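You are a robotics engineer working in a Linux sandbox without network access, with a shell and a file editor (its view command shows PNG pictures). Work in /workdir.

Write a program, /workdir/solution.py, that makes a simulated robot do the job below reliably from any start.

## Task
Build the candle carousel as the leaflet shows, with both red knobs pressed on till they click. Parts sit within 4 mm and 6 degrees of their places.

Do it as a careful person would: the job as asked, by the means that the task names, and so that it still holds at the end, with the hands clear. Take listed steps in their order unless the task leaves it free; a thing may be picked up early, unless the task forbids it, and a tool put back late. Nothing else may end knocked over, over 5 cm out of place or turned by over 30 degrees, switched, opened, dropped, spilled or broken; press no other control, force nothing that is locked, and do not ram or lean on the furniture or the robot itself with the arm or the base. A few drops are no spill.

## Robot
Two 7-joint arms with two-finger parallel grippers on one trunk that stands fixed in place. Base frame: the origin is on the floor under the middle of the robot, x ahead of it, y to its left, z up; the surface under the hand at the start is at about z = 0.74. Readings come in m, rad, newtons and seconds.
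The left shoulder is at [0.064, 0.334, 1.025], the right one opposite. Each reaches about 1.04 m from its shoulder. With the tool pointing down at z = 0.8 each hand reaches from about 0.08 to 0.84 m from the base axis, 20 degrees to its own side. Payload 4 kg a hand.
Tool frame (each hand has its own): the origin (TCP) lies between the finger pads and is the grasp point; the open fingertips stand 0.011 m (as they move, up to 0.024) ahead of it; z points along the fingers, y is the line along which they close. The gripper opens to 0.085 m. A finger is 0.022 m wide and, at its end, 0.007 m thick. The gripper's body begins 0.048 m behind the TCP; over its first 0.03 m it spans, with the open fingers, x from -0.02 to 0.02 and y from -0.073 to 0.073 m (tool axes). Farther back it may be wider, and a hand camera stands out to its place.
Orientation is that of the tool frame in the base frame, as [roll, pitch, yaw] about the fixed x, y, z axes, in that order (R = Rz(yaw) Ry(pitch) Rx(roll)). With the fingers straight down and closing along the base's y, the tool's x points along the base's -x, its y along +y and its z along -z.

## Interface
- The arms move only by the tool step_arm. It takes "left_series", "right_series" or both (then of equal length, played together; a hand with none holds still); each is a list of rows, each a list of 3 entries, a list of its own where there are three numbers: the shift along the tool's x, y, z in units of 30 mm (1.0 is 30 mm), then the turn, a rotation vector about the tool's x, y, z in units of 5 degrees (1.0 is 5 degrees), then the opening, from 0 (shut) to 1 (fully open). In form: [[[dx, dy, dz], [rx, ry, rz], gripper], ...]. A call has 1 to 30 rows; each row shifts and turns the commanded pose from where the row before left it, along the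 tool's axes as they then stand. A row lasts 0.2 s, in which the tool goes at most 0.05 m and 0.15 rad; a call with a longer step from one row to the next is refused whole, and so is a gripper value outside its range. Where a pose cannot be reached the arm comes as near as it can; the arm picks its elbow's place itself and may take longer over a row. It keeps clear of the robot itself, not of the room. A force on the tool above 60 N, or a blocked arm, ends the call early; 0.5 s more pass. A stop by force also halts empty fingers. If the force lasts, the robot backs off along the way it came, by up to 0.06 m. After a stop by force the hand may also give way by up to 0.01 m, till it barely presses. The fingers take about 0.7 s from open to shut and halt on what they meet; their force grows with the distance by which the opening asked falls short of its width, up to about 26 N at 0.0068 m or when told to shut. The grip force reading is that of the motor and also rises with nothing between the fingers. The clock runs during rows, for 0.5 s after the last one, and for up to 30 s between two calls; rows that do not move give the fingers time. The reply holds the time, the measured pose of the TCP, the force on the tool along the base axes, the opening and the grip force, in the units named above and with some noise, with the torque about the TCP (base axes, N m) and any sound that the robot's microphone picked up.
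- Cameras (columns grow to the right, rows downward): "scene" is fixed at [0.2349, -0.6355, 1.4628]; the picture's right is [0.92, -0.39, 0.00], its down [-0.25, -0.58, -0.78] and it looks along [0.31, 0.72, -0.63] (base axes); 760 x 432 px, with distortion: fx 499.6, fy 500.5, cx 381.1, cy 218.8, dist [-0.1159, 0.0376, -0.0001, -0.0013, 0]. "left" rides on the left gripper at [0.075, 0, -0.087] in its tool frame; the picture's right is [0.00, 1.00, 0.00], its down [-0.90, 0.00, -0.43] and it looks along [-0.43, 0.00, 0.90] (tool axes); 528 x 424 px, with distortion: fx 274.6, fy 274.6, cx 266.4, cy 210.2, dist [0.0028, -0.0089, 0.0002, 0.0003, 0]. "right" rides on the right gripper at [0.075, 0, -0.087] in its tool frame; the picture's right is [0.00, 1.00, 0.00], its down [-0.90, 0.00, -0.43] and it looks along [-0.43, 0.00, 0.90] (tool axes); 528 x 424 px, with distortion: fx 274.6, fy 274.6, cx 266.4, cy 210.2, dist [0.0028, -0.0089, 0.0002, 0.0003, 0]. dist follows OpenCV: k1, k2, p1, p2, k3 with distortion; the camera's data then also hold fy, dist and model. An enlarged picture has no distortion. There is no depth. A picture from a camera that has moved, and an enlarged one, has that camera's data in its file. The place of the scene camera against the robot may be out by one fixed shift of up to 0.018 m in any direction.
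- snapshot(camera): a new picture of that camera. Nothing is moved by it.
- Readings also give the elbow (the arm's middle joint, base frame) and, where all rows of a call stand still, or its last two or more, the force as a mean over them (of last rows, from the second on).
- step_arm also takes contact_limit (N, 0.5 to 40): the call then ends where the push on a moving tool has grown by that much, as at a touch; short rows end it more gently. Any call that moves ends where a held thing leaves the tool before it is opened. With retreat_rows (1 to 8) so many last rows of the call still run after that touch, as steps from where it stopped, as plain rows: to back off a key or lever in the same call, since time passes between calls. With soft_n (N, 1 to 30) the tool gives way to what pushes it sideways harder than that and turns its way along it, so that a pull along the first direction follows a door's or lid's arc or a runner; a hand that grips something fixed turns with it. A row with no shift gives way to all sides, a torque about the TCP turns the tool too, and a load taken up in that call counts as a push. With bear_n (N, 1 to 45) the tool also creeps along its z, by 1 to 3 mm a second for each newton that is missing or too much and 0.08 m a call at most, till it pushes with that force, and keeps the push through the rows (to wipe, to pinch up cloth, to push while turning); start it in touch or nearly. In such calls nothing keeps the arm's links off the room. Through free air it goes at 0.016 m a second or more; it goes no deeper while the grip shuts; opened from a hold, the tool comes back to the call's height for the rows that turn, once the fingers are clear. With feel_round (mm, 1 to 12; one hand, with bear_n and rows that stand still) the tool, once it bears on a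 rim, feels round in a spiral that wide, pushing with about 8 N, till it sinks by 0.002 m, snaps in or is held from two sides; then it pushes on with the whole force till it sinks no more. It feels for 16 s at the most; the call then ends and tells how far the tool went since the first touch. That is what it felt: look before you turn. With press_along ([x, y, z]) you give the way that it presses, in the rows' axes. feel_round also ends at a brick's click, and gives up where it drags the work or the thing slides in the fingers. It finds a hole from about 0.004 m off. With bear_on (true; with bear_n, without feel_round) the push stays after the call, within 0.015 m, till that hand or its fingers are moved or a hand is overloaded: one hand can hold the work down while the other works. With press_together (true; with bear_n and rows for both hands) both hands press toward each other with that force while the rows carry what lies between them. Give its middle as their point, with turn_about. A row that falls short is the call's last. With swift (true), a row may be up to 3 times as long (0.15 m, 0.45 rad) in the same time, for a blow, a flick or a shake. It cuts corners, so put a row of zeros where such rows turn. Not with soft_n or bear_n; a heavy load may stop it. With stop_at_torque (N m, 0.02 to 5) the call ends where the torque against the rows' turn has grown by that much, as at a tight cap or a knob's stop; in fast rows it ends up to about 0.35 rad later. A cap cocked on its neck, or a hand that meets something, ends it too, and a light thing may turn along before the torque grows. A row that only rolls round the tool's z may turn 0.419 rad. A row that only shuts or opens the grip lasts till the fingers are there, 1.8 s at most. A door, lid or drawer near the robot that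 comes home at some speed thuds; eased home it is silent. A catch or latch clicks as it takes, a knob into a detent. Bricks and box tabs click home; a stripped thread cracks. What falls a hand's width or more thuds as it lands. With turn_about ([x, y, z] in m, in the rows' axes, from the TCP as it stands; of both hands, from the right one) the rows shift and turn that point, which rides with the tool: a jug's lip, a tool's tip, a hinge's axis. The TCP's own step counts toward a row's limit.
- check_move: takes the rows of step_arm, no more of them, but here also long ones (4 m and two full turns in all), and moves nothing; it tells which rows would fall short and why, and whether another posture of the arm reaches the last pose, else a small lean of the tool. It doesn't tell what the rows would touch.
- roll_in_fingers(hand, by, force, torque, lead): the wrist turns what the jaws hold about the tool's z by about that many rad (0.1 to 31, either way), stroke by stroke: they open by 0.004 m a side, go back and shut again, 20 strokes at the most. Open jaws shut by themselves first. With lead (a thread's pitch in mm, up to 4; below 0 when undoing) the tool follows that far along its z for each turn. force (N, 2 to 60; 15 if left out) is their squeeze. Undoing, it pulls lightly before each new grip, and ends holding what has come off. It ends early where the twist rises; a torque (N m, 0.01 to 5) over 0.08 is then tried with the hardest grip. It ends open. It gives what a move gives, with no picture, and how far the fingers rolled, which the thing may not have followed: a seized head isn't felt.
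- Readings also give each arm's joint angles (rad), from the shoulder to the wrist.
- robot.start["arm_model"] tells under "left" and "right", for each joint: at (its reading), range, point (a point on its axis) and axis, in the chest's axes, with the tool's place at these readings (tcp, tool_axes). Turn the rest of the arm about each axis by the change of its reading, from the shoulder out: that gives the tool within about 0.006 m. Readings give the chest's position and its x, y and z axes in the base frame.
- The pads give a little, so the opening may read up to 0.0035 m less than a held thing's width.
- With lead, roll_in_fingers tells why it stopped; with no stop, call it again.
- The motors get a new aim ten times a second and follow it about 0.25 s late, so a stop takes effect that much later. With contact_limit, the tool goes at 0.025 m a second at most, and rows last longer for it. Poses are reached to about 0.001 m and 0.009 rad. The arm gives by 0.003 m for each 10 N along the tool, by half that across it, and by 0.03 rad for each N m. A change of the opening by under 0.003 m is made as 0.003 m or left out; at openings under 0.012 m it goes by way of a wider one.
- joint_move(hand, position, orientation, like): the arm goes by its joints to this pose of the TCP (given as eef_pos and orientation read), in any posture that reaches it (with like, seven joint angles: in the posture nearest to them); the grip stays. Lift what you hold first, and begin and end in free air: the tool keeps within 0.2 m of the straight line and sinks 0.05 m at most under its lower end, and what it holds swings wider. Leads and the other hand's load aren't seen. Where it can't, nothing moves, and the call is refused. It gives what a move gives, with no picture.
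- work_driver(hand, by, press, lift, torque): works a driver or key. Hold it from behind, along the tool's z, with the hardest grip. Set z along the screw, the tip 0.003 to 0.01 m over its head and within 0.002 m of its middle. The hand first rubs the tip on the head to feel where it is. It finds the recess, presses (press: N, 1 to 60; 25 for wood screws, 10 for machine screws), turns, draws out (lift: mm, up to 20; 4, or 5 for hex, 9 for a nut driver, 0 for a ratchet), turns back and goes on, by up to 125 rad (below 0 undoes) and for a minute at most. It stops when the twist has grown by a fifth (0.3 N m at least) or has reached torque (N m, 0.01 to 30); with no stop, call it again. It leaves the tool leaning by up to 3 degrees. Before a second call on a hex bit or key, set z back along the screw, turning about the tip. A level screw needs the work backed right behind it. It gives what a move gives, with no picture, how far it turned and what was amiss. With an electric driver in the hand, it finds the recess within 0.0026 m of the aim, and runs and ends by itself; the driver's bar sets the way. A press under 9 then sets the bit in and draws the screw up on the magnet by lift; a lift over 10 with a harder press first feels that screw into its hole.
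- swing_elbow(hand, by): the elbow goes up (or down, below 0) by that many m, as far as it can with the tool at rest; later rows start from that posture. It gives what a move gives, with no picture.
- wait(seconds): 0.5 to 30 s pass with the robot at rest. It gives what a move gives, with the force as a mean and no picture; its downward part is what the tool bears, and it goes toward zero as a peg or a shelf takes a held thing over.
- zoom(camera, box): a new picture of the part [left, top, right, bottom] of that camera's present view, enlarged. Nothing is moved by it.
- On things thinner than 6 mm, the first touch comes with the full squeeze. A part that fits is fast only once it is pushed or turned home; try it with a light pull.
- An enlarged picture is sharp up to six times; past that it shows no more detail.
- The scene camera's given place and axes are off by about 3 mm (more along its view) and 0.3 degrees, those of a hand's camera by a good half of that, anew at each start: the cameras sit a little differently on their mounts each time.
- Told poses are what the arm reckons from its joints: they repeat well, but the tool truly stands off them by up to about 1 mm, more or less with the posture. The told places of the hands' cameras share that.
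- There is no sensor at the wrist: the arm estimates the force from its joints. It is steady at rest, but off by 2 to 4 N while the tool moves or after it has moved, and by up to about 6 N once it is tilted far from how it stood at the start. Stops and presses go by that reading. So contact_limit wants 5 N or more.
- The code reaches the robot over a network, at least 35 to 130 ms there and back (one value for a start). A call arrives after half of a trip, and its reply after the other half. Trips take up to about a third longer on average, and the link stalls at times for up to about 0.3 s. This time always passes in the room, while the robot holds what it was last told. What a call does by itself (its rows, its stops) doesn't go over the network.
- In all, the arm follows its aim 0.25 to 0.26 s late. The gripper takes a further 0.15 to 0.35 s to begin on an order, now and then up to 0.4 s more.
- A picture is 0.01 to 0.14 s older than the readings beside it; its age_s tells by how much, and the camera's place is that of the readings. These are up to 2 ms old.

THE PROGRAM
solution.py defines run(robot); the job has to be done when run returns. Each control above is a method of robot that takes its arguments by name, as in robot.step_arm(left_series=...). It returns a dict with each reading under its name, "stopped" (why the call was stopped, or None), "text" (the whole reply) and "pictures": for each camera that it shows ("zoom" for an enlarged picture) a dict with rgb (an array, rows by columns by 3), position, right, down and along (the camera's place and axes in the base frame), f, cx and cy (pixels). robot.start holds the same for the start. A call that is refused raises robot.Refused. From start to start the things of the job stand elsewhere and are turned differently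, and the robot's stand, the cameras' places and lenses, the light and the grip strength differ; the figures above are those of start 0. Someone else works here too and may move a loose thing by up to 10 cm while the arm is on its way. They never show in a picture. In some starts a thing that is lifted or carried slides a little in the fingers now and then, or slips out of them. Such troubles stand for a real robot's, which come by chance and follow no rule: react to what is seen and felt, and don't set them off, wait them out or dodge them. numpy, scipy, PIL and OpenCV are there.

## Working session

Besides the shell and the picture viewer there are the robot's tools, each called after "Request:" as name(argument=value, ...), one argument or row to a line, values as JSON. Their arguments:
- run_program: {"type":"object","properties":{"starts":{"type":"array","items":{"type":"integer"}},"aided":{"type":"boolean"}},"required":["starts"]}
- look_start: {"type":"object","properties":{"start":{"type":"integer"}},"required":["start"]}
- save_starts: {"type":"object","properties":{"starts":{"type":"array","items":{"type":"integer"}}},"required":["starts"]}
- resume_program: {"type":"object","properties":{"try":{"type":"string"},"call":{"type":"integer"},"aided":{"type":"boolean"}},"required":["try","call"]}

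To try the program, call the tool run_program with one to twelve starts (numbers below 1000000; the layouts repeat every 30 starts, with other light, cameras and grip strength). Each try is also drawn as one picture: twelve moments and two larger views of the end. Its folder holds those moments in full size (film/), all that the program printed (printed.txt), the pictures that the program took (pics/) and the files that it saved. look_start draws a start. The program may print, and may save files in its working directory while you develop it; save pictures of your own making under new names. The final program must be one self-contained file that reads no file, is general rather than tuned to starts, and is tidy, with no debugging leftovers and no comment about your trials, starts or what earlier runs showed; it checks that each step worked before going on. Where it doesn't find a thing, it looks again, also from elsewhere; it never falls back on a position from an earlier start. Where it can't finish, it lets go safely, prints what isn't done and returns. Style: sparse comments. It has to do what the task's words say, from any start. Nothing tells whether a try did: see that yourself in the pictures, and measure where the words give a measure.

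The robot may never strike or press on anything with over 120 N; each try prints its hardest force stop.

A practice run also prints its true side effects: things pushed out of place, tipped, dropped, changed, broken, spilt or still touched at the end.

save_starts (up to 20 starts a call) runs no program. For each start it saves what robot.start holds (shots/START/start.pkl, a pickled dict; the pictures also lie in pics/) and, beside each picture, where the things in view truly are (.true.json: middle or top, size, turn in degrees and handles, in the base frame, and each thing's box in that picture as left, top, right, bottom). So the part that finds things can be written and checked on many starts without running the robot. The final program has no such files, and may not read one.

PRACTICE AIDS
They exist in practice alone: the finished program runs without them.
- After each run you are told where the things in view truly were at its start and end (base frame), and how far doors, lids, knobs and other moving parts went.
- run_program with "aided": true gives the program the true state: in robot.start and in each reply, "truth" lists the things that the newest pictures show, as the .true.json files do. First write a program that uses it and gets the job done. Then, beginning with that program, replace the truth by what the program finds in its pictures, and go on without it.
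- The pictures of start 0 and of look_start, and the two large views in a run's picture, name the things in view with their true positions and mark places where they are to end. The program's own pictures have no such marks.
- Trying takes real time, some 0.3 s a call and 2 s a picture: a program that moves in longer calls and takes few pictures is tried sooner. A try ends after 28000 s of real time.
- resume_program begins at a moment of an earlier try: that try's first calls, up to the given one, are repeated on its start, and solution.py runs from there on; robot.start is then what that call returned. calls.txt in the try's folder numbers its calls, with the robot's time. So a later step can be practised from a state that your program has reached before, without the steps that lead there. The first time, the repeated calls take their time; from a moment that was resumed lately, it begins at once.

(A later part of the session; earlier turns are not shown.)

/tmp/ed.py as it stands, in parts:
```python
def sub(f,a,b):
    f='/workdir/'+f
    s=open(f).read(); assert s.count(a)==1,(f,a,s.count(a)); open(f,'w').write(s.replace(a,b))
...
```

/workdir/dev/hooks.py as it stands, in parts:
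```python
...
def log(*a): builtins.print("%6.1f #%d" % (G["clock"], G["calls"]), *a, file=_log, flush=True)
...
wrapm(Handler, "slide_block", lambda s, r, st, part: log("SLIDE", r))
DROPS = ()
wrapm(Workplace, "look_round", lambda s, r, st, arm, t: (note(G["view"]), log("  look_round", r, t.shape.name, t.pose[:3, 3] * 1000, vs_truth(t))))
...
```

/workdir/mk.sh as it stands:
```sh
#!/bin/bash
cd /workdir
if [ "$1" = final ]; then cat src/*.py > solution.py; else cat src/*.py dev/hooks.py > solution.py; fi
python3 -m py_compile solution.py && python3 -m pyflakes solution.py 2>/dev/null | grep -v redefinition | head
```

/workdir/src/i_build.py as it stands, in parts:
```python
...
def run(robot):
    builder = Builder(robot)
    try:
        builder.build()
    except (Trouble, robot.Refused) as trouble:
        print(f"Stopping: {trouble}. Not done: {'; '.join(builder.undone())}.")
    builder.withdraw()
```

```bash
cd /workdir && cat src/f_plan.py src/g_place.py
```

```text
# ---------------------------------------------------------------- planning

class Grip:
    """How a part is held and seated, in mm: where the pads touch, how low they may reach, how wide it is there,
    how far it goes into its seat, how far above the seat it is let go and how far the jaws shut on it."""

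    def __init__(self, height, floor, width, entry, drop=0.0, period=15, shut=0.0):
        self.height, self.floor, self.width = height * MM, floor * MM, width * MM
        self.entry, self.drop, self.shut = entry * MM, drop * MM, shut * MM
        self.spins = np.arange(0, 360, period) * DEG


GRIPS = {TURNTABLE: Grip(168, 148, 6, 13), SNOWMAN: Grip(19, 9.5, 27, 6.5, 0.5, 360), TREE: Grip(27, 18, 24, 6.5, 0.5),
         TEALIGHT: Grip(12, 5.5, 38, 6, 2, shut=34.5), PILLAR: Grip(127, 113, 19, 13), BRIDGE: Grip(5, 1.2, 22, 51, 0.5, 180),
         KNOB: Grip(10, 2.5, 22, 10, 2), FAN: Grip(40, 32.5, 17.8, 17, 0, 45), BLOCK: Grip(12, 3, 60, 0)}
AZIMUTHS = np.arange(0, 360, 15) * DEG
FALLEN_HEIGHTS = {TURNTABLE: (0.075, 0.12), PILLAR: (0.019, 0.074, 0.127)}
HANDLES = {BRIDGE: (-0.04, 0.04), BLOCK: (-0.09, -0.045, 0, 0.045, 0.09)}


def opening_for(part):
    width = GRIPS[part.shape].width
    return max(width + 13 * MM, 28 * MM) if part.pose[2, 2] > 0.7 else width + 9 * MM


def holds(part):
    """Tool poses in the part's frame by which it can be picked up as it rests and then be set down."""
    grip, up = GRIPS[part.shape], part.pose[2, :3]
    fallen, flipped = up[2] < 0.7, up[2] < -0.5
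    if part.shape in HANDLES:
        places = [(a, x) for a in (0, math.pi) for x in HANDLES[part.shape]]
    else:
        places = [(a + (heading(up) if up[2] < 0.999 else 0), 0) for a in AZIMUTHS]
    if flipped:
        ways = [(part.shape.edges[:, 2].max() - grip.height, tilt) for tilt in (105, 120, 135, 150, 180)]
    elif fallen:
        ways = [(height, tilt) for height in FALLEN_HEIGHTS.get(part.shape, [grip.height]) for tilt in (45, 52, 60, 75, 90)]
    else:
        ways = [(grip.height, tilt) for tilt in (0, 15, 25, 35, 45)]
    for height, tilt in sorted({(height, side * tilt * DEG) for height, tilt in ways for side in (-1, 1)}):
        shifts = np.array([0, -2.5, 2.5, -5, 5] if fallen else [np.clip(10 * math.sin(tilt), -5, 5)]) * MM
        # The hand's lean when the part is set down, and the room under the pads then.
        lean = tilt - flipped * math.copysign(math.pi / 2, tilt)
        under = (grip.width / 2 if flipped else height) - (1.2 * MM - grip.drop if fallen else grip.floor)
        under = under - 11 * MM * abs(math.sin(lean)) + shifts * math.sin(lean)
        seated = under / math.cos(lean) if abs(lean) < 80 * DEG else math.inf
        for azimuth, x in places:
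            R, contact = pointing(azimuth, tilt), np.array([x, 0, height])
            rise = up @ R
            if rise[2] < -0.6 and abs(rise[1]) < (0.15 if fallen else 0.6):
                free = apply(part.pose, contact)[2] - TABLE - 1.2 * MM - shifts * rise[0]
                depths = (free - 11 * MM * abs(rise[0]) - (opening_for(part) / 2 + 7 * MM) * abs(rise[1])) / -rise[2]
                depths = np.minimum(np.minimum(depths, seated), 18 * MM)
                i = depths.argmax()
                if depths[i] > 2 * MM:
                    yield frame(contact - R @ [shifts[i], 0, fingertip(grip.width) - depths[i]], R)


def is_down(part):
    """Whether a part has fallen over and can be stood up on the table."""
    return part.pose[2, 2] < 0.8 and part.shape not in (TURNTABLE, PILLAR)


def attitudes(part, righted):
    """Ways to set a part down: as it rests now or, if righted, a step nearer to upright."""
    shape, up = part.shape, part.pose[2, :3]
    if shape is PILLAR or (righted and up[2] < -0.5 and shape in LYING):
        R = rot_y(LYING[shape] * DEG) @ rot_z(math.pi - heading(up))
    elif righted or up[2] > 0.99:
        return [rot_z(a - math.pi / 2) for a in GRIPS[shape].spins]
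    else:
        R = part.pose[:3, :3]
    return [rot_z(a) @ R for a in AZIMUTHS[::2]]


def standing(shape, R, spot):
    """The pose of a shape that touches the table, turned by R, with its middle over a spot."""
    x, y = (spot - R[:, 2] * shape.middle)[:2]
    return frame([x, y, TABLE - (shape.edges[:, :3] @ R[2]).min()], R)


def backed(T, distance):
    """A tool pose drawn back upward, within the plane between the fingers."""
    return shifted(T, distance * unit(UP - T[2, 1] * T[:3, 1]))


class Room:
    """What a hand and its load must keep clear of: the things, the table, the leaflets, the wall and the idle hand."""

    def __init__(self, things, wall):
        ridge = np.linspace([LEAFLETS_X, -0.7, LEAFLETS_TOP], [LEAFLETS_X, 0.9, LEAFLETS_TOP], 160)
        self.points, self.wall = np.vstack([ridge] + [thing.points for thing in things]), wall
        self.tree = cKDTree(self.points)
        self.costs = {}

    def bounds(self, arm, P):
        x, y, z = P.T
        idle = np.maximum.reduce([x - 0.57, y * SIDE[arm.name] + 0.36, 0.98 - z])
        return np.minimum.reduce([z - TABLE, np.maximum(LEAFLETS_X - x, z - LEAFLETS_TOP), self.wall - y, idle])

    def clearance(self, arm, T, opening):
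        """The least distance of the fingers and of the rest of the hand from anything."""
        boxes = hand_boxes(opening)
        P = apply(inverse(T), self.points)
        P = P[(abs(P - [0.02, 0, -0.15]) < [0.115, 0.11, 0.21]).all(1)]
        d = self.bounds(arm, apply(T, box_corners(boxes))).reshape(-1, 8).min(1)
        if len(P):
            d = np.minimum(d, box_distance(boxes, P).min(1))
        return d[:6].min(), d[6:].min()

    def crowding(self, arm, T, opening):
        """The cost of coming down to a pose; infinite where the hand would touch something."""
        key = arm.name, opening, (T.round(4) + 0.0).tobytes()
        if key not in self.costs:
            cost = 0.0
            for height, least in ((0, 0.8 * MM), (0.02, 2 * MM), (0.05, 3 * MM), (0.09, 3 * MM), (0.2, 3 * MM)):
                fingers, body = self.clearance(arm, backed(T, height), opening)
                if fingers < least or body < 5 * MM:
                    cost = math.inf
                    break
                cost = max(cost, max(0, 1 - body / 0.03) ** 2 + (max(0, 1 - fingers / 0.01) ** 2 if height else 0))
            self.costs[key] = cost
        return self.costs[key]

    def leeway(self, arm, T, load):
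        least = min(self.clearance(arm, T, arm.opening if load is None else arm.width))
        if load is not None:
            P = apply(T, load)
            least = min(least, self.bounds(arm, P).min(), self.tree.query(P, distance_upper_bound=0.03)[0].min())
        return least

    def route(self, arm, goal, lowest, load=None):
        """Legs that lead up, across and down to the goal; load: points of what is held, in the tool frame."""
        start = arm.commanded
        ends = [(T[:2, 3], min(2 * MM, self.leeway(arm, T, load) - MM)) for T in (start, goal)]

        def passable(path):
            return all(arm.slack(T)[0] > 0.03 and self.leeway(arm, T, load) >
                       min(14 * MM, *(margin + 0.4 * norm(T[:2, 3] - end) for end, margin in ends)) for T in path)
        for height in np.arange(lowest, max(lowest, 1.12) + MM, 0.02):
            A, B = (arm.within_reach(shifted(T, max(0, height - T[2, 3]) * UP)) for T in (start, goal))
            if passable(path_through([start, A], 0.02, 0.1) + path_through([goal, B], 0.02, 0.1)):
                direct = arm.sweep(A, B)
                for detour in (0, 0.07, 0.14):
                    bulge = detour * np.sin(np.linspace(0, math.pi, len(direct) + 1)[1:])
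                    across = [shifted(T, [-out, 0, 0]) for T, out in zip(direct, bulge)]
                    if passable(across):
                        return [A], across, [goal]
        raise Trouble(f"the {arm.name} hand finds no free way")


def strain(arm, T):
    """The cost of working at a pose near the arm's limits, and the wrist's roll there."""
    slack, roll = arm.slack(T)
    if slack > 0.12:
        slack = min(slack, arm.slack(backed(T, 0.07))[0])
    return (max(0, 1.4 - 3 * slack) ** 2 if slack > 0.12 else math.inf), roll


def cheapest(options, complaint):
    """The rest of the option whose first entry, its cost, is least."""
    cost, *rest = min(options, key=lambda option: option[0], default=(math.inf,))
    if cost == math.inf:
        raise Trouble(complaint)
    return rest


class Move:
    """One carry: which arm, its pose in the part's frame, and the index of the goal."""

    def __init__(self, cost, arm, hold, goal):
        self.cost, self.arm, self.hold, self.goal = cost, arm, hold, goal


def plan(arms, part, goals, room, ways=None, extra=lambda arm, hold, goal: 0.0):
    """The easiest way to take a part to one of the goal poses with a single grasp, or None."""
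    opening, options, strains = opening_for(part), [], {}
    for hold in holds(part) if ways is None else ways:
        lean = (angle(-hold[:3, 2], UP) / (40 * DEG)) ** 2 + 0.7 * (hold[2, 0] > 0.2)
        for arm in arms:
            effort, roll = strain(arm, part.pose @ hold)
            for index, goal in enumerate(goals if effort < math.inf else ()):
                T = goal @ hold
                key = arm.name, (T.round(4) + 0.0).tobytes()
                if key not in strains:
                    strains[key] = strain(arm, T)
                cost = 0.4 * lean + effort + strains[key][0] + 0.08 * abs(strains[key][1] - roll)
                if cost < math.inf:
                    options.append(Move(cost + extra(arm, hold, index), arm, hold, index))
    best = Move(math.inf, None, None, None)
    for move in sorted(options, key=lambda m: m.cost):
        if move.cost >= best.cost:
            break
        for pose in (part.pose, goals[move.goal]):
            if move.cost < best.cost:
                move.cost += room.crowding(move.arm, pose @ move.hold, opening)
        best = min(best, move, key=lambda m: m.cost)
    return best if best.arm else None


# ---------------------------------------------------------------- the workplace

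KIT = (FAN, BLOCK, TURNTABLE, PILLAR, PILLAR, BRIDGE, TEALIGHT, TEALIGHT, SNOWMAN, TREE, KNOB, KNOB)
BLOCK_HOLES = {TURNTABLE: (-0.06, 0.06), PILLAR: (-0.09, -0.03, 0.03, 0.09)}
TOPS = {BASE: 0.1, BLOCK: 0.11, TURNTABLE: 0.045}
TABLE_WIDTH, CRUISE = 1.2, 1.0


def surround(point, radius):
    return point + radius * np.vstack([np.eye(3), -np.eye(3)])


def square(point, radius):
    return point[0] - radius, point[0] + radius, point[1] - radius, point[1] + radius


class Workplace:
    """Knows where the things are, keeps that up to date and moves the hands among them."""

    def __init__(self, robot):
        self.robot = robot
        self.arms = [Arm(robot, name) for name in SIDE]
        self.loose, self.built, self.fast, self.ruled_out = [], [], [], []
        self.edge, self.block_moved = 0.62, False

    @property
    def base(self):
        return self.built[0]

    def others(self, *things):
        return [thing for thing in self.built + self.loose if thing not in things]

    def parts(self, shape):
        return [thing for thing in self.loose if thing.shape is shape]

    def riders(self):
        """The turntable and what stands on it."""
        disc = self.built[1].at(DISC_TOP)
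        return [self.built[1]] + [thing for thing in self.built[2:] + self.loose
                                  if norm(thing.middle - disc) < 0.055 and thing.middle[2] > disc[2]]

    def room(self, *without):
        return Room(self.others(*without), self.edge - 0.025)

    @staticmethod
    def parking(arm):
        return frame([0.43, 0.46 * SIDE[arm.name], 1.03], pointing(math.pi, 0))

    def ready(self):
        """Brings the elbows up and the hands to their parking places."""
        for arm in self.arms:
            high = frame([max(arm.pose[0, 3], 0.48), arm.pose[1, 3], 1.04], arm.pose[:3, :3])
            arm.glide([high] + [arm.rolled(high, -arm.joints[6] * share) for share in (0.25, 0.5)])
            arm.raise_elbow()
            arm.glide(arm.sweep(arm.commanded, self.parking(arm)))

    def park(self, arm):
        if max(gap(arm.commanded, self.parking(arm))) > 0.03:
            self.drive(arm, self.parking(arm))

    def drive(self, arm, goal, part=None):
        load = None if part is None else apply(inverse(arm.pose), part.points[::3])
        for leg in self.room(part).route(arm, goal, CRUISE if part is None else arm.commanded[2, 3], load):
            if len(leg) > 1 or max(gap(arm.commanded, leg[0])) > MM:
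                arm.move(leg, step=0.04 if part is None else 0.03)
        if max(gap(arm.pose, goal) / np.array([0.006, 0.05])) > 1:
            raise Trouble(f"the {arm.name} hand falls short of its place")

    def travel(self, arm, goal, part=None):
        self.park(self.arms[1 - self.arms.index(arm)])
        self.drive(arm, goal, part)

    def overview(self, x=0.53, tilt=-10 * DEG, places=(0.42, 0.14)):
        views = []
        for arm in sorted(self.arms, key=lambda a: -gap(a.commanded, self.parking(a))[0]):
            arm.opening = FULL_OPENING
            for y in places:
                self.travel(arm, arm.within_reach(frame([x, y * SIDE[arm.name], 1.07], pointing(math.pi, tilt))))
                views += [arm.tile((left, 0), (left + 0.625, 0.625)) for left in (0, 0.375)]
        return views

    def read_table(self, views):
        """Takes the table's colour in each camera and finds its left edge, where the wall stands."""
        grid = np.mgrid[0.42:0.75:0.01, -0.33:0.9:0.005, TABLE:1].transpose(1, 2, 3, 0)[:, :, 0]
        inner = grid[grid[..., 1] < 0.55]
        for arm in self.arms:
            tones = [view.sample(view.logs, inner[view.sees(inner)]) for view in views if view.arm is arm]
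            arm.table_colour = np.median(np.vstack(tones), axis=0)
        shown = sum(view.sample(view.clear, grid).sum(0) for view in views)
        bare = sum(view.sample(view.clear * view.colours[..., BARE], grid).sum(0) for view in views)
        self.edge = max(0.6, grid[0, bare > 0.5 * shown + 1, 1].max(initial=0))

    def locate(self, shape, views, others, thorough, area=None):
        """Searches the table for a shape; if thorough, also fallen over or lying on other things."""
        area = area or (0.402, LEAFLETS_X - 0.01, self.edge - TABLE_WIDTH, self.edge)
        hints = [frame(apply(block.pose, [x, 0, BLOCK_TOP - SOCKET]))
                 for block in others if block.shape is BLOCK for x in BLOCK_HOLES.get(shape, ())]
        found = [search(shape, views, others, area, hints=hints, ruled_out=self.ruled_out)]
        if thorough and found[0][1] < 0.5:
            tops = [(square(thing.middle, TOPS[thing.shape]), thing.middle[2]) for thing in others if thing.shape in TOPS]
            for where, floor in [(area, TABLE)] + tops:
                found.append(search(shape, views, others, where, True, floor, ruled_out=self.ruled_out))
        thing, sure = max(found, key=lambda f: f[1])
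        return thing if sure > SURE_FROM_AFAR.get(shape, SURE) else None

    def first_survey(self):
        views = self.overview()
        self.read_table(views)
        base = self.locate(BASE, views, [], False)
        if base is None:
            views += self.overview(0.6, 0.0, (0.3, 0.0))
            base = self.locate(BASE, views, [], False)
        if base is None:
            raise Trouble("the base is not seen")
        self.built = [base]
        self.loose = []
        for arm in self.arms[::-1]:
            base.pose = calibrate(arm, self.circle(arm), base)
        self.loose = [Thing(shape, frame([0, 0, -1])) for shape in KIT]
        self.survey(views)

    def circle(self, arm):
        """Pictures of the base from all round."""
        middle, views = self.base.at(BASE_TOP), []
        ahead = heading(middle - arm.shoulder)
        for azimuth, tilt, distance in ((180, -25, 0.33), (100, 5, 0.29), (40, 25, 0.34), (-40, 25, 0.34), (-100, 5, 0.29)):
            T = arm.viewpoint(middle, distance, ahead + SIDE[arm.name] * azimuth * DEG, tilt * DEG)
            T = arm.within_reach(shifted(T, max(0, CRUISE - T[2, 3]) * UP))
            try:
                self.travel(arm, T)
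            except Trouble:
                continue
            views.append(arm.picture(self.base.points))
        return views

    def survey(self, views=None):
        """Looks over the whole table and finds again whatever has moved."""
        views = views or self.overview()
        if self.track(views, self.loose) < 0.4:
            base = self.locate(BASE, views, [], False)
            if base is None:
                raise Lost("the base is not seen")
            self.shift(self.built, base.pose @ inverse(self.base.pose))
            self.track(views, [])
        missing = []
        for thing in self.loose:
            found, support = recheck(thing, views, self.others(thing))
            if support > 0.65 and not coincides(found, self.ruled_out + self.others(thing)):
                thing.pose = found.pose
            else:
                missing.append(thing)
        for further in (None, (0.6, 0.0, (0.3, 0.0)), (0.45, -30 * DEG, (0.5, 0.25))):
            if further and any(thing.shape is not BLOCK for thing in missing):
                views += self.overview(*further)
            for thing in list(missing):
                found = self.locate(thing.shape, views, self.others(*missing), len(missing) < 4 or further)
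                if found:
                    thing.pose = found.pose
                    missing.remove(thing)
        for thing in missing:
            thing.pose = frame([0, 0, -1])
            self.ruled_out = [other for other in self.ruled_out if other.shape is not thing.shape]

    @staticmethod
    def shift(things, D):
        for thing in things:
            thing.pose = D @ thing.pose

    def track(self, views, others):
        """Fits all that is built to the views; returns the share of its outline that they bear out."""
        self.shift(self.built, frame((TABLE - self.base.pose[2, 3]) * UP))
        D, support = fit(self.built, views, (3, 3, 1, 0.001, 0.001, 2), others=others, spread=2.5 * MM)
        if support > 0.4:
            self.shift(self.built, D)
        return support

    def look_down(self, thing, point, height):
        """A picture of a thing from straight above one of its points."""
        room, options = self.room(), []
        for arm in self.arms:
            for R in (pointing(azimuth, tilt * DEG) for azimuth in AZIMUTHS[::2] for tilt in (-25, -10, 5)):
                T = frame(point + height * UP - R @ CAMERA_MOUNT[:3, 3], R)
                effort, roll = strain(arm, T)
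                if effort < math.inf:
                    options.append((effort + room.crowding(arm, T, FULL_OPENING) + 0.05 * abs(roll - arm.joints[6])
                                    + gap(arm.commanded, T)[0], arm, T))
        arm, T = cheapest(options, f"the {thing.shape.name} cannot be seen from above")
        arm.opening = FULL_OPENING
        self.travel(arm, T)
        return self.confirm(arm, thing)

    def confirm(self, arm, thing, give=None):
        """Checks in a close picture that a thing is where it was thought to be, and corrects its pose."""
        view = arm.picture(np.vstack([thing.points, surround(thing.middle, 0.035)]))
        found, support = recheck(thing, [view], self.others(thing), give, 0.9 if give else 0.6)
        if support < 0.6 or coincides(found, self.others(thing)):
            near = thing in self.loose and self.look_round(arm, thing)
            raise (Trouble if near else Lost)(f"the {thing.shape.name} is not where it was expected")
        thing.pose = found.pose
        return view

    def look_round(self, arm, thing):
        """Draws back and looks for a thing near the place where it was missed; returns whether it is found."""
        spot = np.append(thing.middle[:2], TABLE)
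        T = arm.viewpoint(spot, 0.38, heading(-arm.commanded[:3, 0]), -10 * DEG)
        arm.opening = FULL_OPENING
        self.travel(arm, arm.within_reach(shifted(T, min(0, 1.08 - T[2, 3]) * UP)))
        view = arm.picture(surround(spot, 0.16))
        found = self.locate(thing.shape, [view], self.others(thing), False, square(spot, 0.12))
        if found:
            thing.pose = found.pose
        else:
            self.ruled_out.append(Thing(thing.shape, thing.pose))
        return found is not None
```

```bash
cd /workdir && cat src/h_handle.py src/i_build.py
```

```text
# ---------------------------------------------------------------- handling

TOUCH = 7
MISSES = np.array([[0, 0], [0, 0], [1.5, 0], [-1.5, 0], [0, 1.5], [0, -1.5]]) * MM
FLOOR = Thing(Shape("table", 0), np.eye(4))


class Handler(Workplace):
    """Picks parts up and sets them down."""

    def above(self, part, T):
        """A grasping pose drawn back till the fingers are clear of the part."""
        return backed(T, part.points[:, 2].max() - T[2, 3] + 0.042)

    def grasp(self, arm, part, hold):
        grip, expected = GRIPS[part.shape], part.pose
        arm.opening = opening_for(part)
        self.travel(arm, self.above(part, part.pose @ hold))
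        if part in self.loose:
            self.confirm(arm, part)
        T = part.pose @ hold
        if gap(T, expected @ hold)[0] > 5 * MM and self.room(part).crowding(arm, T, arm.opening) == math.inf:
            raise Trouble(f"the {part.shape.name} has moved")
        arm.move([self.above(part, T)])
        if arm.creep(backed(T, 6 * MM), TOUCH, 5 * MM) or arm.creep(T, TOUCH):
            if gap(arm.pose, T)[0] > 3 * MM:
                self.let_go(arm, part)
                raise Lost(f"something is in the way of the fingers at the {part.shape.name}")
            arm.move([backed(arm.pose, 1.2 * MM)])
        arm.jaws(grip.shut)
        if not max(grip.width - 4.5 * MM, 3 * MM) < arm.width < grip.width + 3 * MM:
            self.let_go(arm, part)
            raise Lost(f"the fingers missed the {part.shape.name}")
        contact = apply(inverse(arm.pose), part.at(hold[2, 3]))
        part.pose = shifted(part.pose, -contact[1] * arm.pose[:3, 1])
        arm.held, arm.hold = part, inverse(arm.pose) @ part.pose

    def let_go(self, arm, part):
        arm.held = None
        arm.jaws(opening_for(part))
        arm.glide([backed(arm.commanded, 0.012)], step=0.01, rest=0)
        arm.glide([self.above(part, arm.commanded)], step=0.02)

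    def measure(self, arm, carrier, seat):
        """Finds in one picture how the held part sits in the fingers and where its seat is."""
        part = arm.held
        view = arm.picture(np.vstack([part.points, surround(seat[:3, 3], 0.065)]))
        others = self.others(part)
        pads = frame(apply(arm.pose, [0, 0, fingertip(arm.width) - 8 * MM]), arm.pose[:3, :3])
        best = part, 0.0
        for slid in (None, (2, 0.5, 3, 0.5, 4, 2), (4, 0.5, 7, 0.5, 10, 3)):
            found = part.moved(guess([part], [view], slid, pads, others)) if slid else part
            for spread in (2.5 * MM, MM):
                D, support = fit([found], [view], (1.5, 0.7, 1.5, 0.5, 2, 1.5), pads, others, spread)
                found = found.moved(D)
            if support > best[1] + 0.05:
                best = found, support
            if best[1] > 0.75:
                break
        if best[1] > 0.35:
            part.pose = unspun(best[0], part).pose
            arm.hold = inverse(arm.pose) @ part.pose
        if carrier in self.built and self.track([view], self.loose) < 0.4:
            raise Lost("the carousel is not where it was")
        if carrier.shape is TURNTABLE:
            riders = [thing for thing in self.riders() if thing is not part]
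            self.shift(riders, fit(riders, [view], (0.5, 0.5, 0.7, 0.3, 0.3, 4), others=self.others(*riders))[0])

    def lower(self, arm, carrier, local, entry):
        """Brings the held part over its seat on the carrier and lowers it in."""
        part = arm.held
        grip = GRIPS[part.shape]

        def aim(height):
            return shifted(carrier.pose @ local @ inverse(arm.hold), height * UP)
        self.travel(arm, aim(entry + 0.022), part)
        self.measure(arm, carrier, carrier.pose @ local)
        for miss in MISSES:
            if arm.slack(aim(0))[0] < 0.03 or min(self.room(part).clearance(arm, aim(grip.drop + 2 * MM), arm.width)) < -MM:
                raise Trouble(f"the {part.shape.name} has slid too far in the fingers")
            arm.move([aim(entry + 7 * MM)], step=0.02)
            self.measure(arm, carrier, carrier.pose @ local)
            forward = unit(arm.pose[:3, 0] * [1, 1, 0])
            aside = miss[0] * forward + miss[1] * np.cross(UP, forward)
            arm.move([shifted(aim(entry + 3 * MM), aside)])
            arm.creep(shifted(aim(grip.drop), aside), TOUCH, 1.5 * MM)
            if not arm.held:
                raise Lost(f"the {part.shape.name} has slipped out of the fingers")
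            short = arm.pose[2, 3] - aim(grip.drop)[2, 3]
            if short < (0.5 * entry if part.shape in (KNOB, FAN) else max(2.5 * MM, 0.3 * min(entry, 0.013))) or not entry:
                return
            arm.move([shifted(arm.commanded, (entry + 4 * MM - short) * UP)], step=0.01)
        raise Trouble(f"the {part.shape.name} does not go into its place")

    def carry(self, part, move, carrier, local, entry):
        arm = move.arm
        self.grasp(arm, part, move.hold)
        origin, arm.clicked = part.pose, False
        try:
            arm.move([backed(arm.commanded, 0.015)], step=0.01, rest=0)
            arm.move([shifted(arm.commanded, 0.02 * UP)], step=0.02)
            self.lower(arm, carrier, local, entry)
        except Trouble:
            if arm.held:
                self.put_back(arm, origin)
            raise
        part.pose = carrier.pose @ local
        self.let_go(arm, part)

    def put_back(self, arm, origin):
        """Returns the held part to where it came from or, failing that, sets it on whatever is below."""
        part, T = arm.held, origin @ inverse(arm.hold)
        try:
            self.travel(arm, backed(T, 0.03), part)
        except Trouble:
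            T = shifted(arm.commanded, (TABLE - part.points[:, 2].min()) * UP)
        if arm.held:
            arm.creep(T, TOUCH)
            self.let_go(arm, part)

    def open_spots(self, part):
        """Places on the table with room for a part, the best first."""
        spots = np.mgrid[0.47:0.66:0.02, self.edge - TABLE_WIDTH + 0.12:self.edge - 0.12:0.02, TABLE:1].reshape(3, -1).T
        radius = np.linalg.norm(part.points - part.middle, axis=1).max()
        space = cKDTree(self.room(part).points[:, :2]).query(spots[:, :2])[0] - min(radius, 0.085)
        merit = np.minimum(space, 0.08) - 0.08 * np.linalg.norm(spots - part.middle, axis=1) - (space < 0.015)
        for _ in range(10):
            if merit.max() > -0.5:
                spot = spots[merit.argmax()]
                merit[np.linalg.norm(spots - spot, axis=1) < 0.07] = -1
                yield spot

    def relay(self, part, righted=False, useful=lambda stood: True):
        """Sets a part down in the open, in a way that is useful. Returns whether it was done."""
        room, lift = self.room(part), GRIPS[part.shape].drop * UP
        for spot in self.open_spots(part):
            stands = [standing(part.shape, R, spot) for R in attitudes(part, righted)]
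            while stands:
                move = plan(self.arms, part, [shifted(T, lift) for T in stands], room)
                if move is None:
                    break
                stand = stands[move.goal]
                if useful(Thing(part.shape, stand)):
                    self.carry(part, move, FLOOR, stand, 0.0)
                    self.confirm(move.arm, part)
                    return True
                stands = [T for T in stands if angle(T[:3, 2], stand[:3, 2]) > 0.1]
        return False

    def takeable(self, part, room):
        return plan(self.arms, part, [part.pose], room)

    def make_room(self, part):
        """Moves a neighbour that hems a part in. Returns whether it was done."""
        for other in sorted(self.loose, key=lambda thing: apart(thing, part))[1:4]:
            if other.shape not in (BLOCK, *BLOCK_HOLES) and self.takeable(part, self.room(part, other)):
                if self.relay(other, useful=lambda stood: apart(stood, part) > apart(other, part) + 0.05):
                    return True
        return not self.block_moved and self.slide_block(part)

    def slide_block(self, part):
        """Slides the block and what stands in it a few centimetres, to where it frees a part."""
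        block = self.parts(BLOCK)[0]
        group = [block] + [thing for thing in self.loose if thing.shape in BLOCK_HOLES and thing.pose[2, 2] > 0.99
                           and (abs(apply(inverse(block.pose), thing.at(0))) < [0.11, 0.02, 0.02]).all()]
        rest, options = self.room(*group), []
        for step in (frame(0.04 * level(a)) for a in AZIMUTHS[::2]):
            swept = np.vstack([apply(between(np.eye(4), step, share), block.points) for share in (0.5, 1)])
            if rest.tree.query(swept)[0].min() > 6 * MM and swept[:, 0].max() < LEAFLETS_X - 0.015:
                after = Room(self.others(part, *group) + [thing.moved(step) for thing in group], rest.wall)
                moves = self.takeable(part, after), plan(self.arms, block, [step @ block.pose], self.room(block))
                if all(moves):
                    options.append((moves[0].cost + moves[1].cost, step, moves[1]))
        if not options:
            return False
        _, step, move = min(options, key=lambda option: option[0])
        self.grasp(move.arm, block, move.hold)
        move.arm.held, self.block_moved = None, True
        move.arm.glide([step @ move.arm.commanded], step=0.005)
        self.shift(group, step)
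        self.let_go(move.arm, block)
        self.confirm(move.arm, block)
        return True


# ---------------------------------------------------------------- the build

TRIES = 9


class Builder(Handler):
    def build(self):
        self.ready()
        self.persist(self.first_survey)
        foot, shoulder = BASE_TOP - SOCKET, BASE_TOP - SOCKET + SHOULDER
        self.fit_all(TURNTABLE, [(0, 0, foot)], self.fit_part)
        self.persist(self.read_pockets)
        for shape, side in ((SNOWMAN, -1), (TREE, 1)):
            self.persist(self.fit_figure, self.parts(shape)[0], side)
        self.persist(self.spin, 0.0)
        self.fit_all(TEALIGHT, [(side * RING_X, RING_Y, BASE_TOP) for side in (-1, 1)], self.fit_part)
        self.fit_all(PILLAR, [(side * POST_X, 0, foot) for side in (-1, 1)], self.fit_part)
        self.fit_all(BRIDGE, [(0, 0, shoulder)], self.fit_part)
        self.fit_all(KNOB, [(side * POST_X, 0, shoulder + BRIDGE_TOP) for side in (-1, 1)], self.fit_knob)
        self.fit_all(FAN, [(0, 0, foot + SPINDLE_TOP - HUB_DEPTH)], self.fit_part)

    def persist(self, step, *arguments):
        """Tries a step several times, looking over the table again where something was lost."""
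        self.tried = []
        lost = False
        for remaining in reversed(range(TRIES)):
            try:
                if lost:
                    self.survey()
                return step(*arguments)
            except Trouble as trouble:
                if not remaining:
                    raise
                print(f"{trouble}; going at it again")
                lost = isinstance(trouble, Lost) and bool(self.loose)

    def fit_all(self, shape, places, step):
        """Pairs like parts with their places from right to left, and does the longer carry first."""
        places = sorted(places, key=lambda p: apply(self.base.pose, p)[1])
        pairs = zip(sorted(self.parts(shape), key=lambda part: part.pose[1, 3]), places)
        for part, place in sorted(pairs, key=lambda pair: -norm(apply(self.base.pose, pair[1]) - pair[0].pose[:3, 3])):
            self.persist(step, part, frame(place))

    def choose(self, part, goals, extra=lambda goal: 0.0, ignore=()):
        """A single grasp that takes a part to one of the goals; where there is none, things are first rearranged."""
        def cost(arm, hold, goal):
            return extra(goal) + sum(0.7 * (arm is move.arm and gap(hold, move.hold)[1] < 0.5) for move in self.tried)

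        def onward(thing, dearest):
            if is_down(thing):
                spot, lift = thing.middle, GRIPS[thing.shape].drop * UP
                return plan(self.arms, thing, [shifted(standing(thing.shape, R, spot), lift) for R in attitudes(thing, True)], room)
            move = plan(self.arms, thing, goals, room, extra=cost)
            return move if move and move.cost < dearest else None
        name, room = part.shape.name, self.room(part, *ignore)
        if self.takeable(part, room):
            if is_down(part) and self.relay(part, True):
                raise Trouble(f"the {name} had to be righted")
            for dearest in (3, math.inf):
                move = not is_down(part) and onward(part, dearest)
                if move:
                    self.tried.append(move)
                    return move
                if self.relay(part, useful=lambda stood: onward(stood, dearest)):
                    raise Trouble(f"the {name} had to be set down anew")
        elif self.make_room(part):
            raise Trouble(f"room had to be made round the {name}")
        raise Lost(f"there is no way to take hold of the {name}")

    def seat(self, part, move, carrier, local):
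        """Carries a part to its place and checks that it sits there."""
        self.carry(part, move, carrier, local, GRIPS[part.shape].entry)
        if part.shape is KNOB and move.arm.clicked:
            self.fast.append(part)
        else:
            self.confirm(move.arm, part, SEATED)
        if part.shape is SNOWMAN:
            self.read_nose(part)
        if not self.accept(part, [carrier.pose @ local]):
            raise Trouble(f"the {part.shape.name} does not sit right")

    def accept(self, part, goals):
        """Counts a part as built if it is at one of the goals."""
        if part.pose[2, 3] < 0:
            raise Lost(f"the {part.shape.name} is not seen")
        goal = min(goals, key=lambda T: gap(T, part.pose)[1])
        off, tilt = apart(part, Thing(part.shape, goal)), angle(part.pose[:3, 2], UP)
        turn = abs(heading(goal[:3, :3].T @ part.pose[:3, 0])) if part.shape in (SNOWMAN, BRIDGE, FAN) else 0.0
        if (np.array([off / MM, tilt / DEG, turn / DEG]) > ([6, 20, 1] if part.shape is KNOB else [3, 5, 3.5])).any():
            return False
        part.pose = goal
        self.loose.remove(part)
        self.built.append(part)
        return True

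    def fit_part(self, part, place):
        places = [place @ frame(R=rot_z(a)) for a in GRIPS[part.shape].spins]
        if not self.accept(part, [self.base.pose @ T for T in places]):
            move = self.choose(part, [self.base.pose @ T for T in places])
            self.seat(part, move, self.base, places[move.goal])

    def fit_knob(self, knob, place):
        """Sets a knob on its pin and presses it home with the tips of the shut fingers."""
        if knob in self.loose:
            self.fit_part(knob, place)
        if knob in self.fast:
            return
        room, top, options = self.room(knob), knob.at(knob.shape.edges[:, 2].max()), []
        for tilt in (0, 12, 24, -12, -24):
            for R in (pointing(azimuth, tilt * DEG) for azimuth in AZIMUTHS):
                T = frame(top - R @ [9 * MM * np.sign(tilt), 0, fingertip(0)], R)
                for arm in self.arms:
                    effort, roll = strain(arm, T)
                    if effort < math.inf:
                        way = gap(arm.commanded, T)[0] + 0.05 * abs(roll - arm.joints[6])
                        options.append((effort + room.crowding(arm, T, 0) + abs(tilt) / 20 + way, arm, T))
        arm, T = cheapest(options, "a knob is out of reach")
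        arm.opening, arm.clicked = 0.0, False
        self.travel(arm, shifted(T, 0.025 * UP))
        arm.move([shifted(T, 8 * MM * UP)])
        arm.creep(T, TOUCH)
        arm.press()
        arm.glide([shifted(T, 0.04 * UP)], step=0.01)
        if not arm.clicked:
            self.built.remove(knob)
            self.loose.append(knob)
            arm.jaws(opening_for(knob))
            self.confirm(arm, knob, SEATED)
            raise Trouble("a knob has not clicked")
        self.fast.append(knob)

    def read_pockets(self):
        turntable = self.built[1]
        view = self.look_down(turntable, turntable.at(DISC_TOP) - [0.03, 0, 0], 0.33)
        others = self.others(turntable)
        found = with_spin(turntable, [view], others, math.pi, 6 * DEG)
        found, _ = settle(found, [view], others, give=(1, 1, 1, 0.3, 0.3, 6))
        turntable.pose = frame(self.base.at(BASE_TOP - SOCKET), rot_z(heading(found.pose[:3, 0])))

    def read_nose(self, snowman):
        view = self.look_down(snowman, snowman.at(NOSE), 0.28 if snowman in self.riders() else 0.2)
        snowman.pose = with_nose(snowman, view, self.others(snowman)).pose

    def fit_figure(self, part, side):
        """Turns the figure's pocket toward a hand, which has to lean to keep off the spindle, and sets the figure in."""
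        turntable = self.built[1]
        places = [frame([0, side * POCKET_Y, DISC_TOP - POCKET_DEPTH], rot_z(a)) for a in GRIPS[part.shape].spins]
        if part.shape is SNOWMAN and part.pose[2, 2] > 0.8 and part.pose[2, 3] > 0:
            self.read_nose(part)
        if self.accept(part, [turntable.pose @ T for T in places]):
            return
        riders = [thing for thing in self.riders()[1:] if thing in self.built]
        turns = [0.0] if part in self.riders() else AZIMUTHS if len(places) == 1 else AZIMUTHS[::2]
        options = [(turn, place) for turn in turns for place in places]
        goals = [turntable.pose @ frame(R=rot_z(turn)) @ place for turn, place in options]
        move = self.choose(part, goals, lambda goal: 0.15 * (options[goal][0] != 0), riders)
        turn, place = options[move.goal]
        self.spin(heading(turntable.pose[:3, 0]) + turn - heading(self.base.pose[:3, 0]))
        self.seat(part, move, turntable, place)

    def spin(self, yaw):
        """Turns the turntable by its spindle till it stands at an angle to the base."""
        riders = self.riders()
        turntable = riders[0]
        for _ in range(3):
            goal = self.base.pose @ frame((BASE_TOP - SOCKET) * UP, rot_z(yaw))
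            if gap(turntable.pose, goal)[1] < 2 * DEG:
                return
            ways = [hold for hold in holds(turntable) if hold[2, 2] < -0.999]
            move = plan(self.arms, turntable, [goal], self.room(turntable), ways)
            if move is None:
                raise Trouble("the spindle is out of reach")
            arm, before = move.arm, turntable.pose
            self.grasp(arm, turntable, move.hold)
            arm.held = None
            arm.move(arm.sweep(arm.commanded, frame(arm.commanded[:3, 3], (goal @ move.hold)[:3, :3])), turn=0.1)
            turntable.pose = before
            self.shift(riders, goal @ inverse(before))
            self.let_go(arm, turntable)
            view = arm.picture(surround(turntable.at(DISC_TOP), 0.07))
            D, support = fit(riders, [view], (1, 1, 1, 0.001, 0.001, 8), others=self.others(*riders), spread=3 * MM)
            if support < 0.4:
                raise Lost("the turntable is not as expected")
            self.shift(riders, turned(np.eye(4), rot_z(heading(D[:3, 0])), turntable.at(0)))
        raise Trouble("the turntable does not stay turned")

    def undone(self):
        parts = [thing.shape for thing in self.loose] if self.loose else KIT
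        left = [f"a {shape.name} is not in place" for shape in parts if shape is not BLOCK]
        return left + ["a knob has not clicked" for thing in self.built if thing.shape is KNOB and thing not in self.fast]

    def withdraw(self):
        for arm in sorted(self.arms, key=lambda a: -gap(a.commanded, self.parking(a))[0]):
            try:
                self.park(arm)
            except Trouble:
                arm.glide([shifted(arm.commanded, 0.08 * UP)], contact_limit=15)


def run(robot):
    builder = Builder(robot)
    try:
        builder.build()
    except (Trouble, robot.Refused) as trouble:
        print(f"Stopping: {trouble}. Not done: {'; '.join(builder.undone())}.")
    builder.withdraw()
```

```bash
cd /workdir && cat /tmp/ed.py && cat lg.sh && PYTHONPATH=/tmp python3 - <<'E'
from ed import *
sub(H,'DROPS = ()','''DROPS = []
SETS = [("pillar",), ("turntable", "knob"), ("snowman", "tealight"), ("tree", "pillar")]''')
sub(H,'''def run(robot):
    try:''','''def run(robot):
    if SETS:
        DROPS.extend(SETS[int(robot.start["pictures"]["scene"]["rgb"].sum()) % len(SETS)]); log("DROPS", DROPS)
    try:''')
E
./mk.sh
```

```text
def sub(f,a,b):
    f='/workdir/'+f
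    s=open(f).read(); assert s.count(a)==1,(f,a,s.count(a)); open(f,'w').write(s.replace(a,b))
A='src/a_geom.py'; B='src/b_arm.py'; C='src/c_models.py'; D='src/d_vision.py'; E='src/e_find.py'; F='src/f_plan.py'; G='src/g_place.py'; HA='src/h_handle.py'; I='src/i_build.py'; H='dev/hooks.py'
#!/bin/bash
# lg.sh RUN [from-call] [to-call]
grep -v "joints allow" runs/$1/log.txt | grep -v "| stops so far: [0-9]*$" | grep -v "survey " | sed 's/np.float64(\([0-9.]*\))/\1/g; s/| carrier truth.*//; s/  */ /g' | awk -v a=${2:-0} -v b=${3:-99999} '{n=substr($2,2)+0; if ($2 !~ /^#/ || (n>=a && n<=b)) print}' | cut -c1-${W:-210}
```

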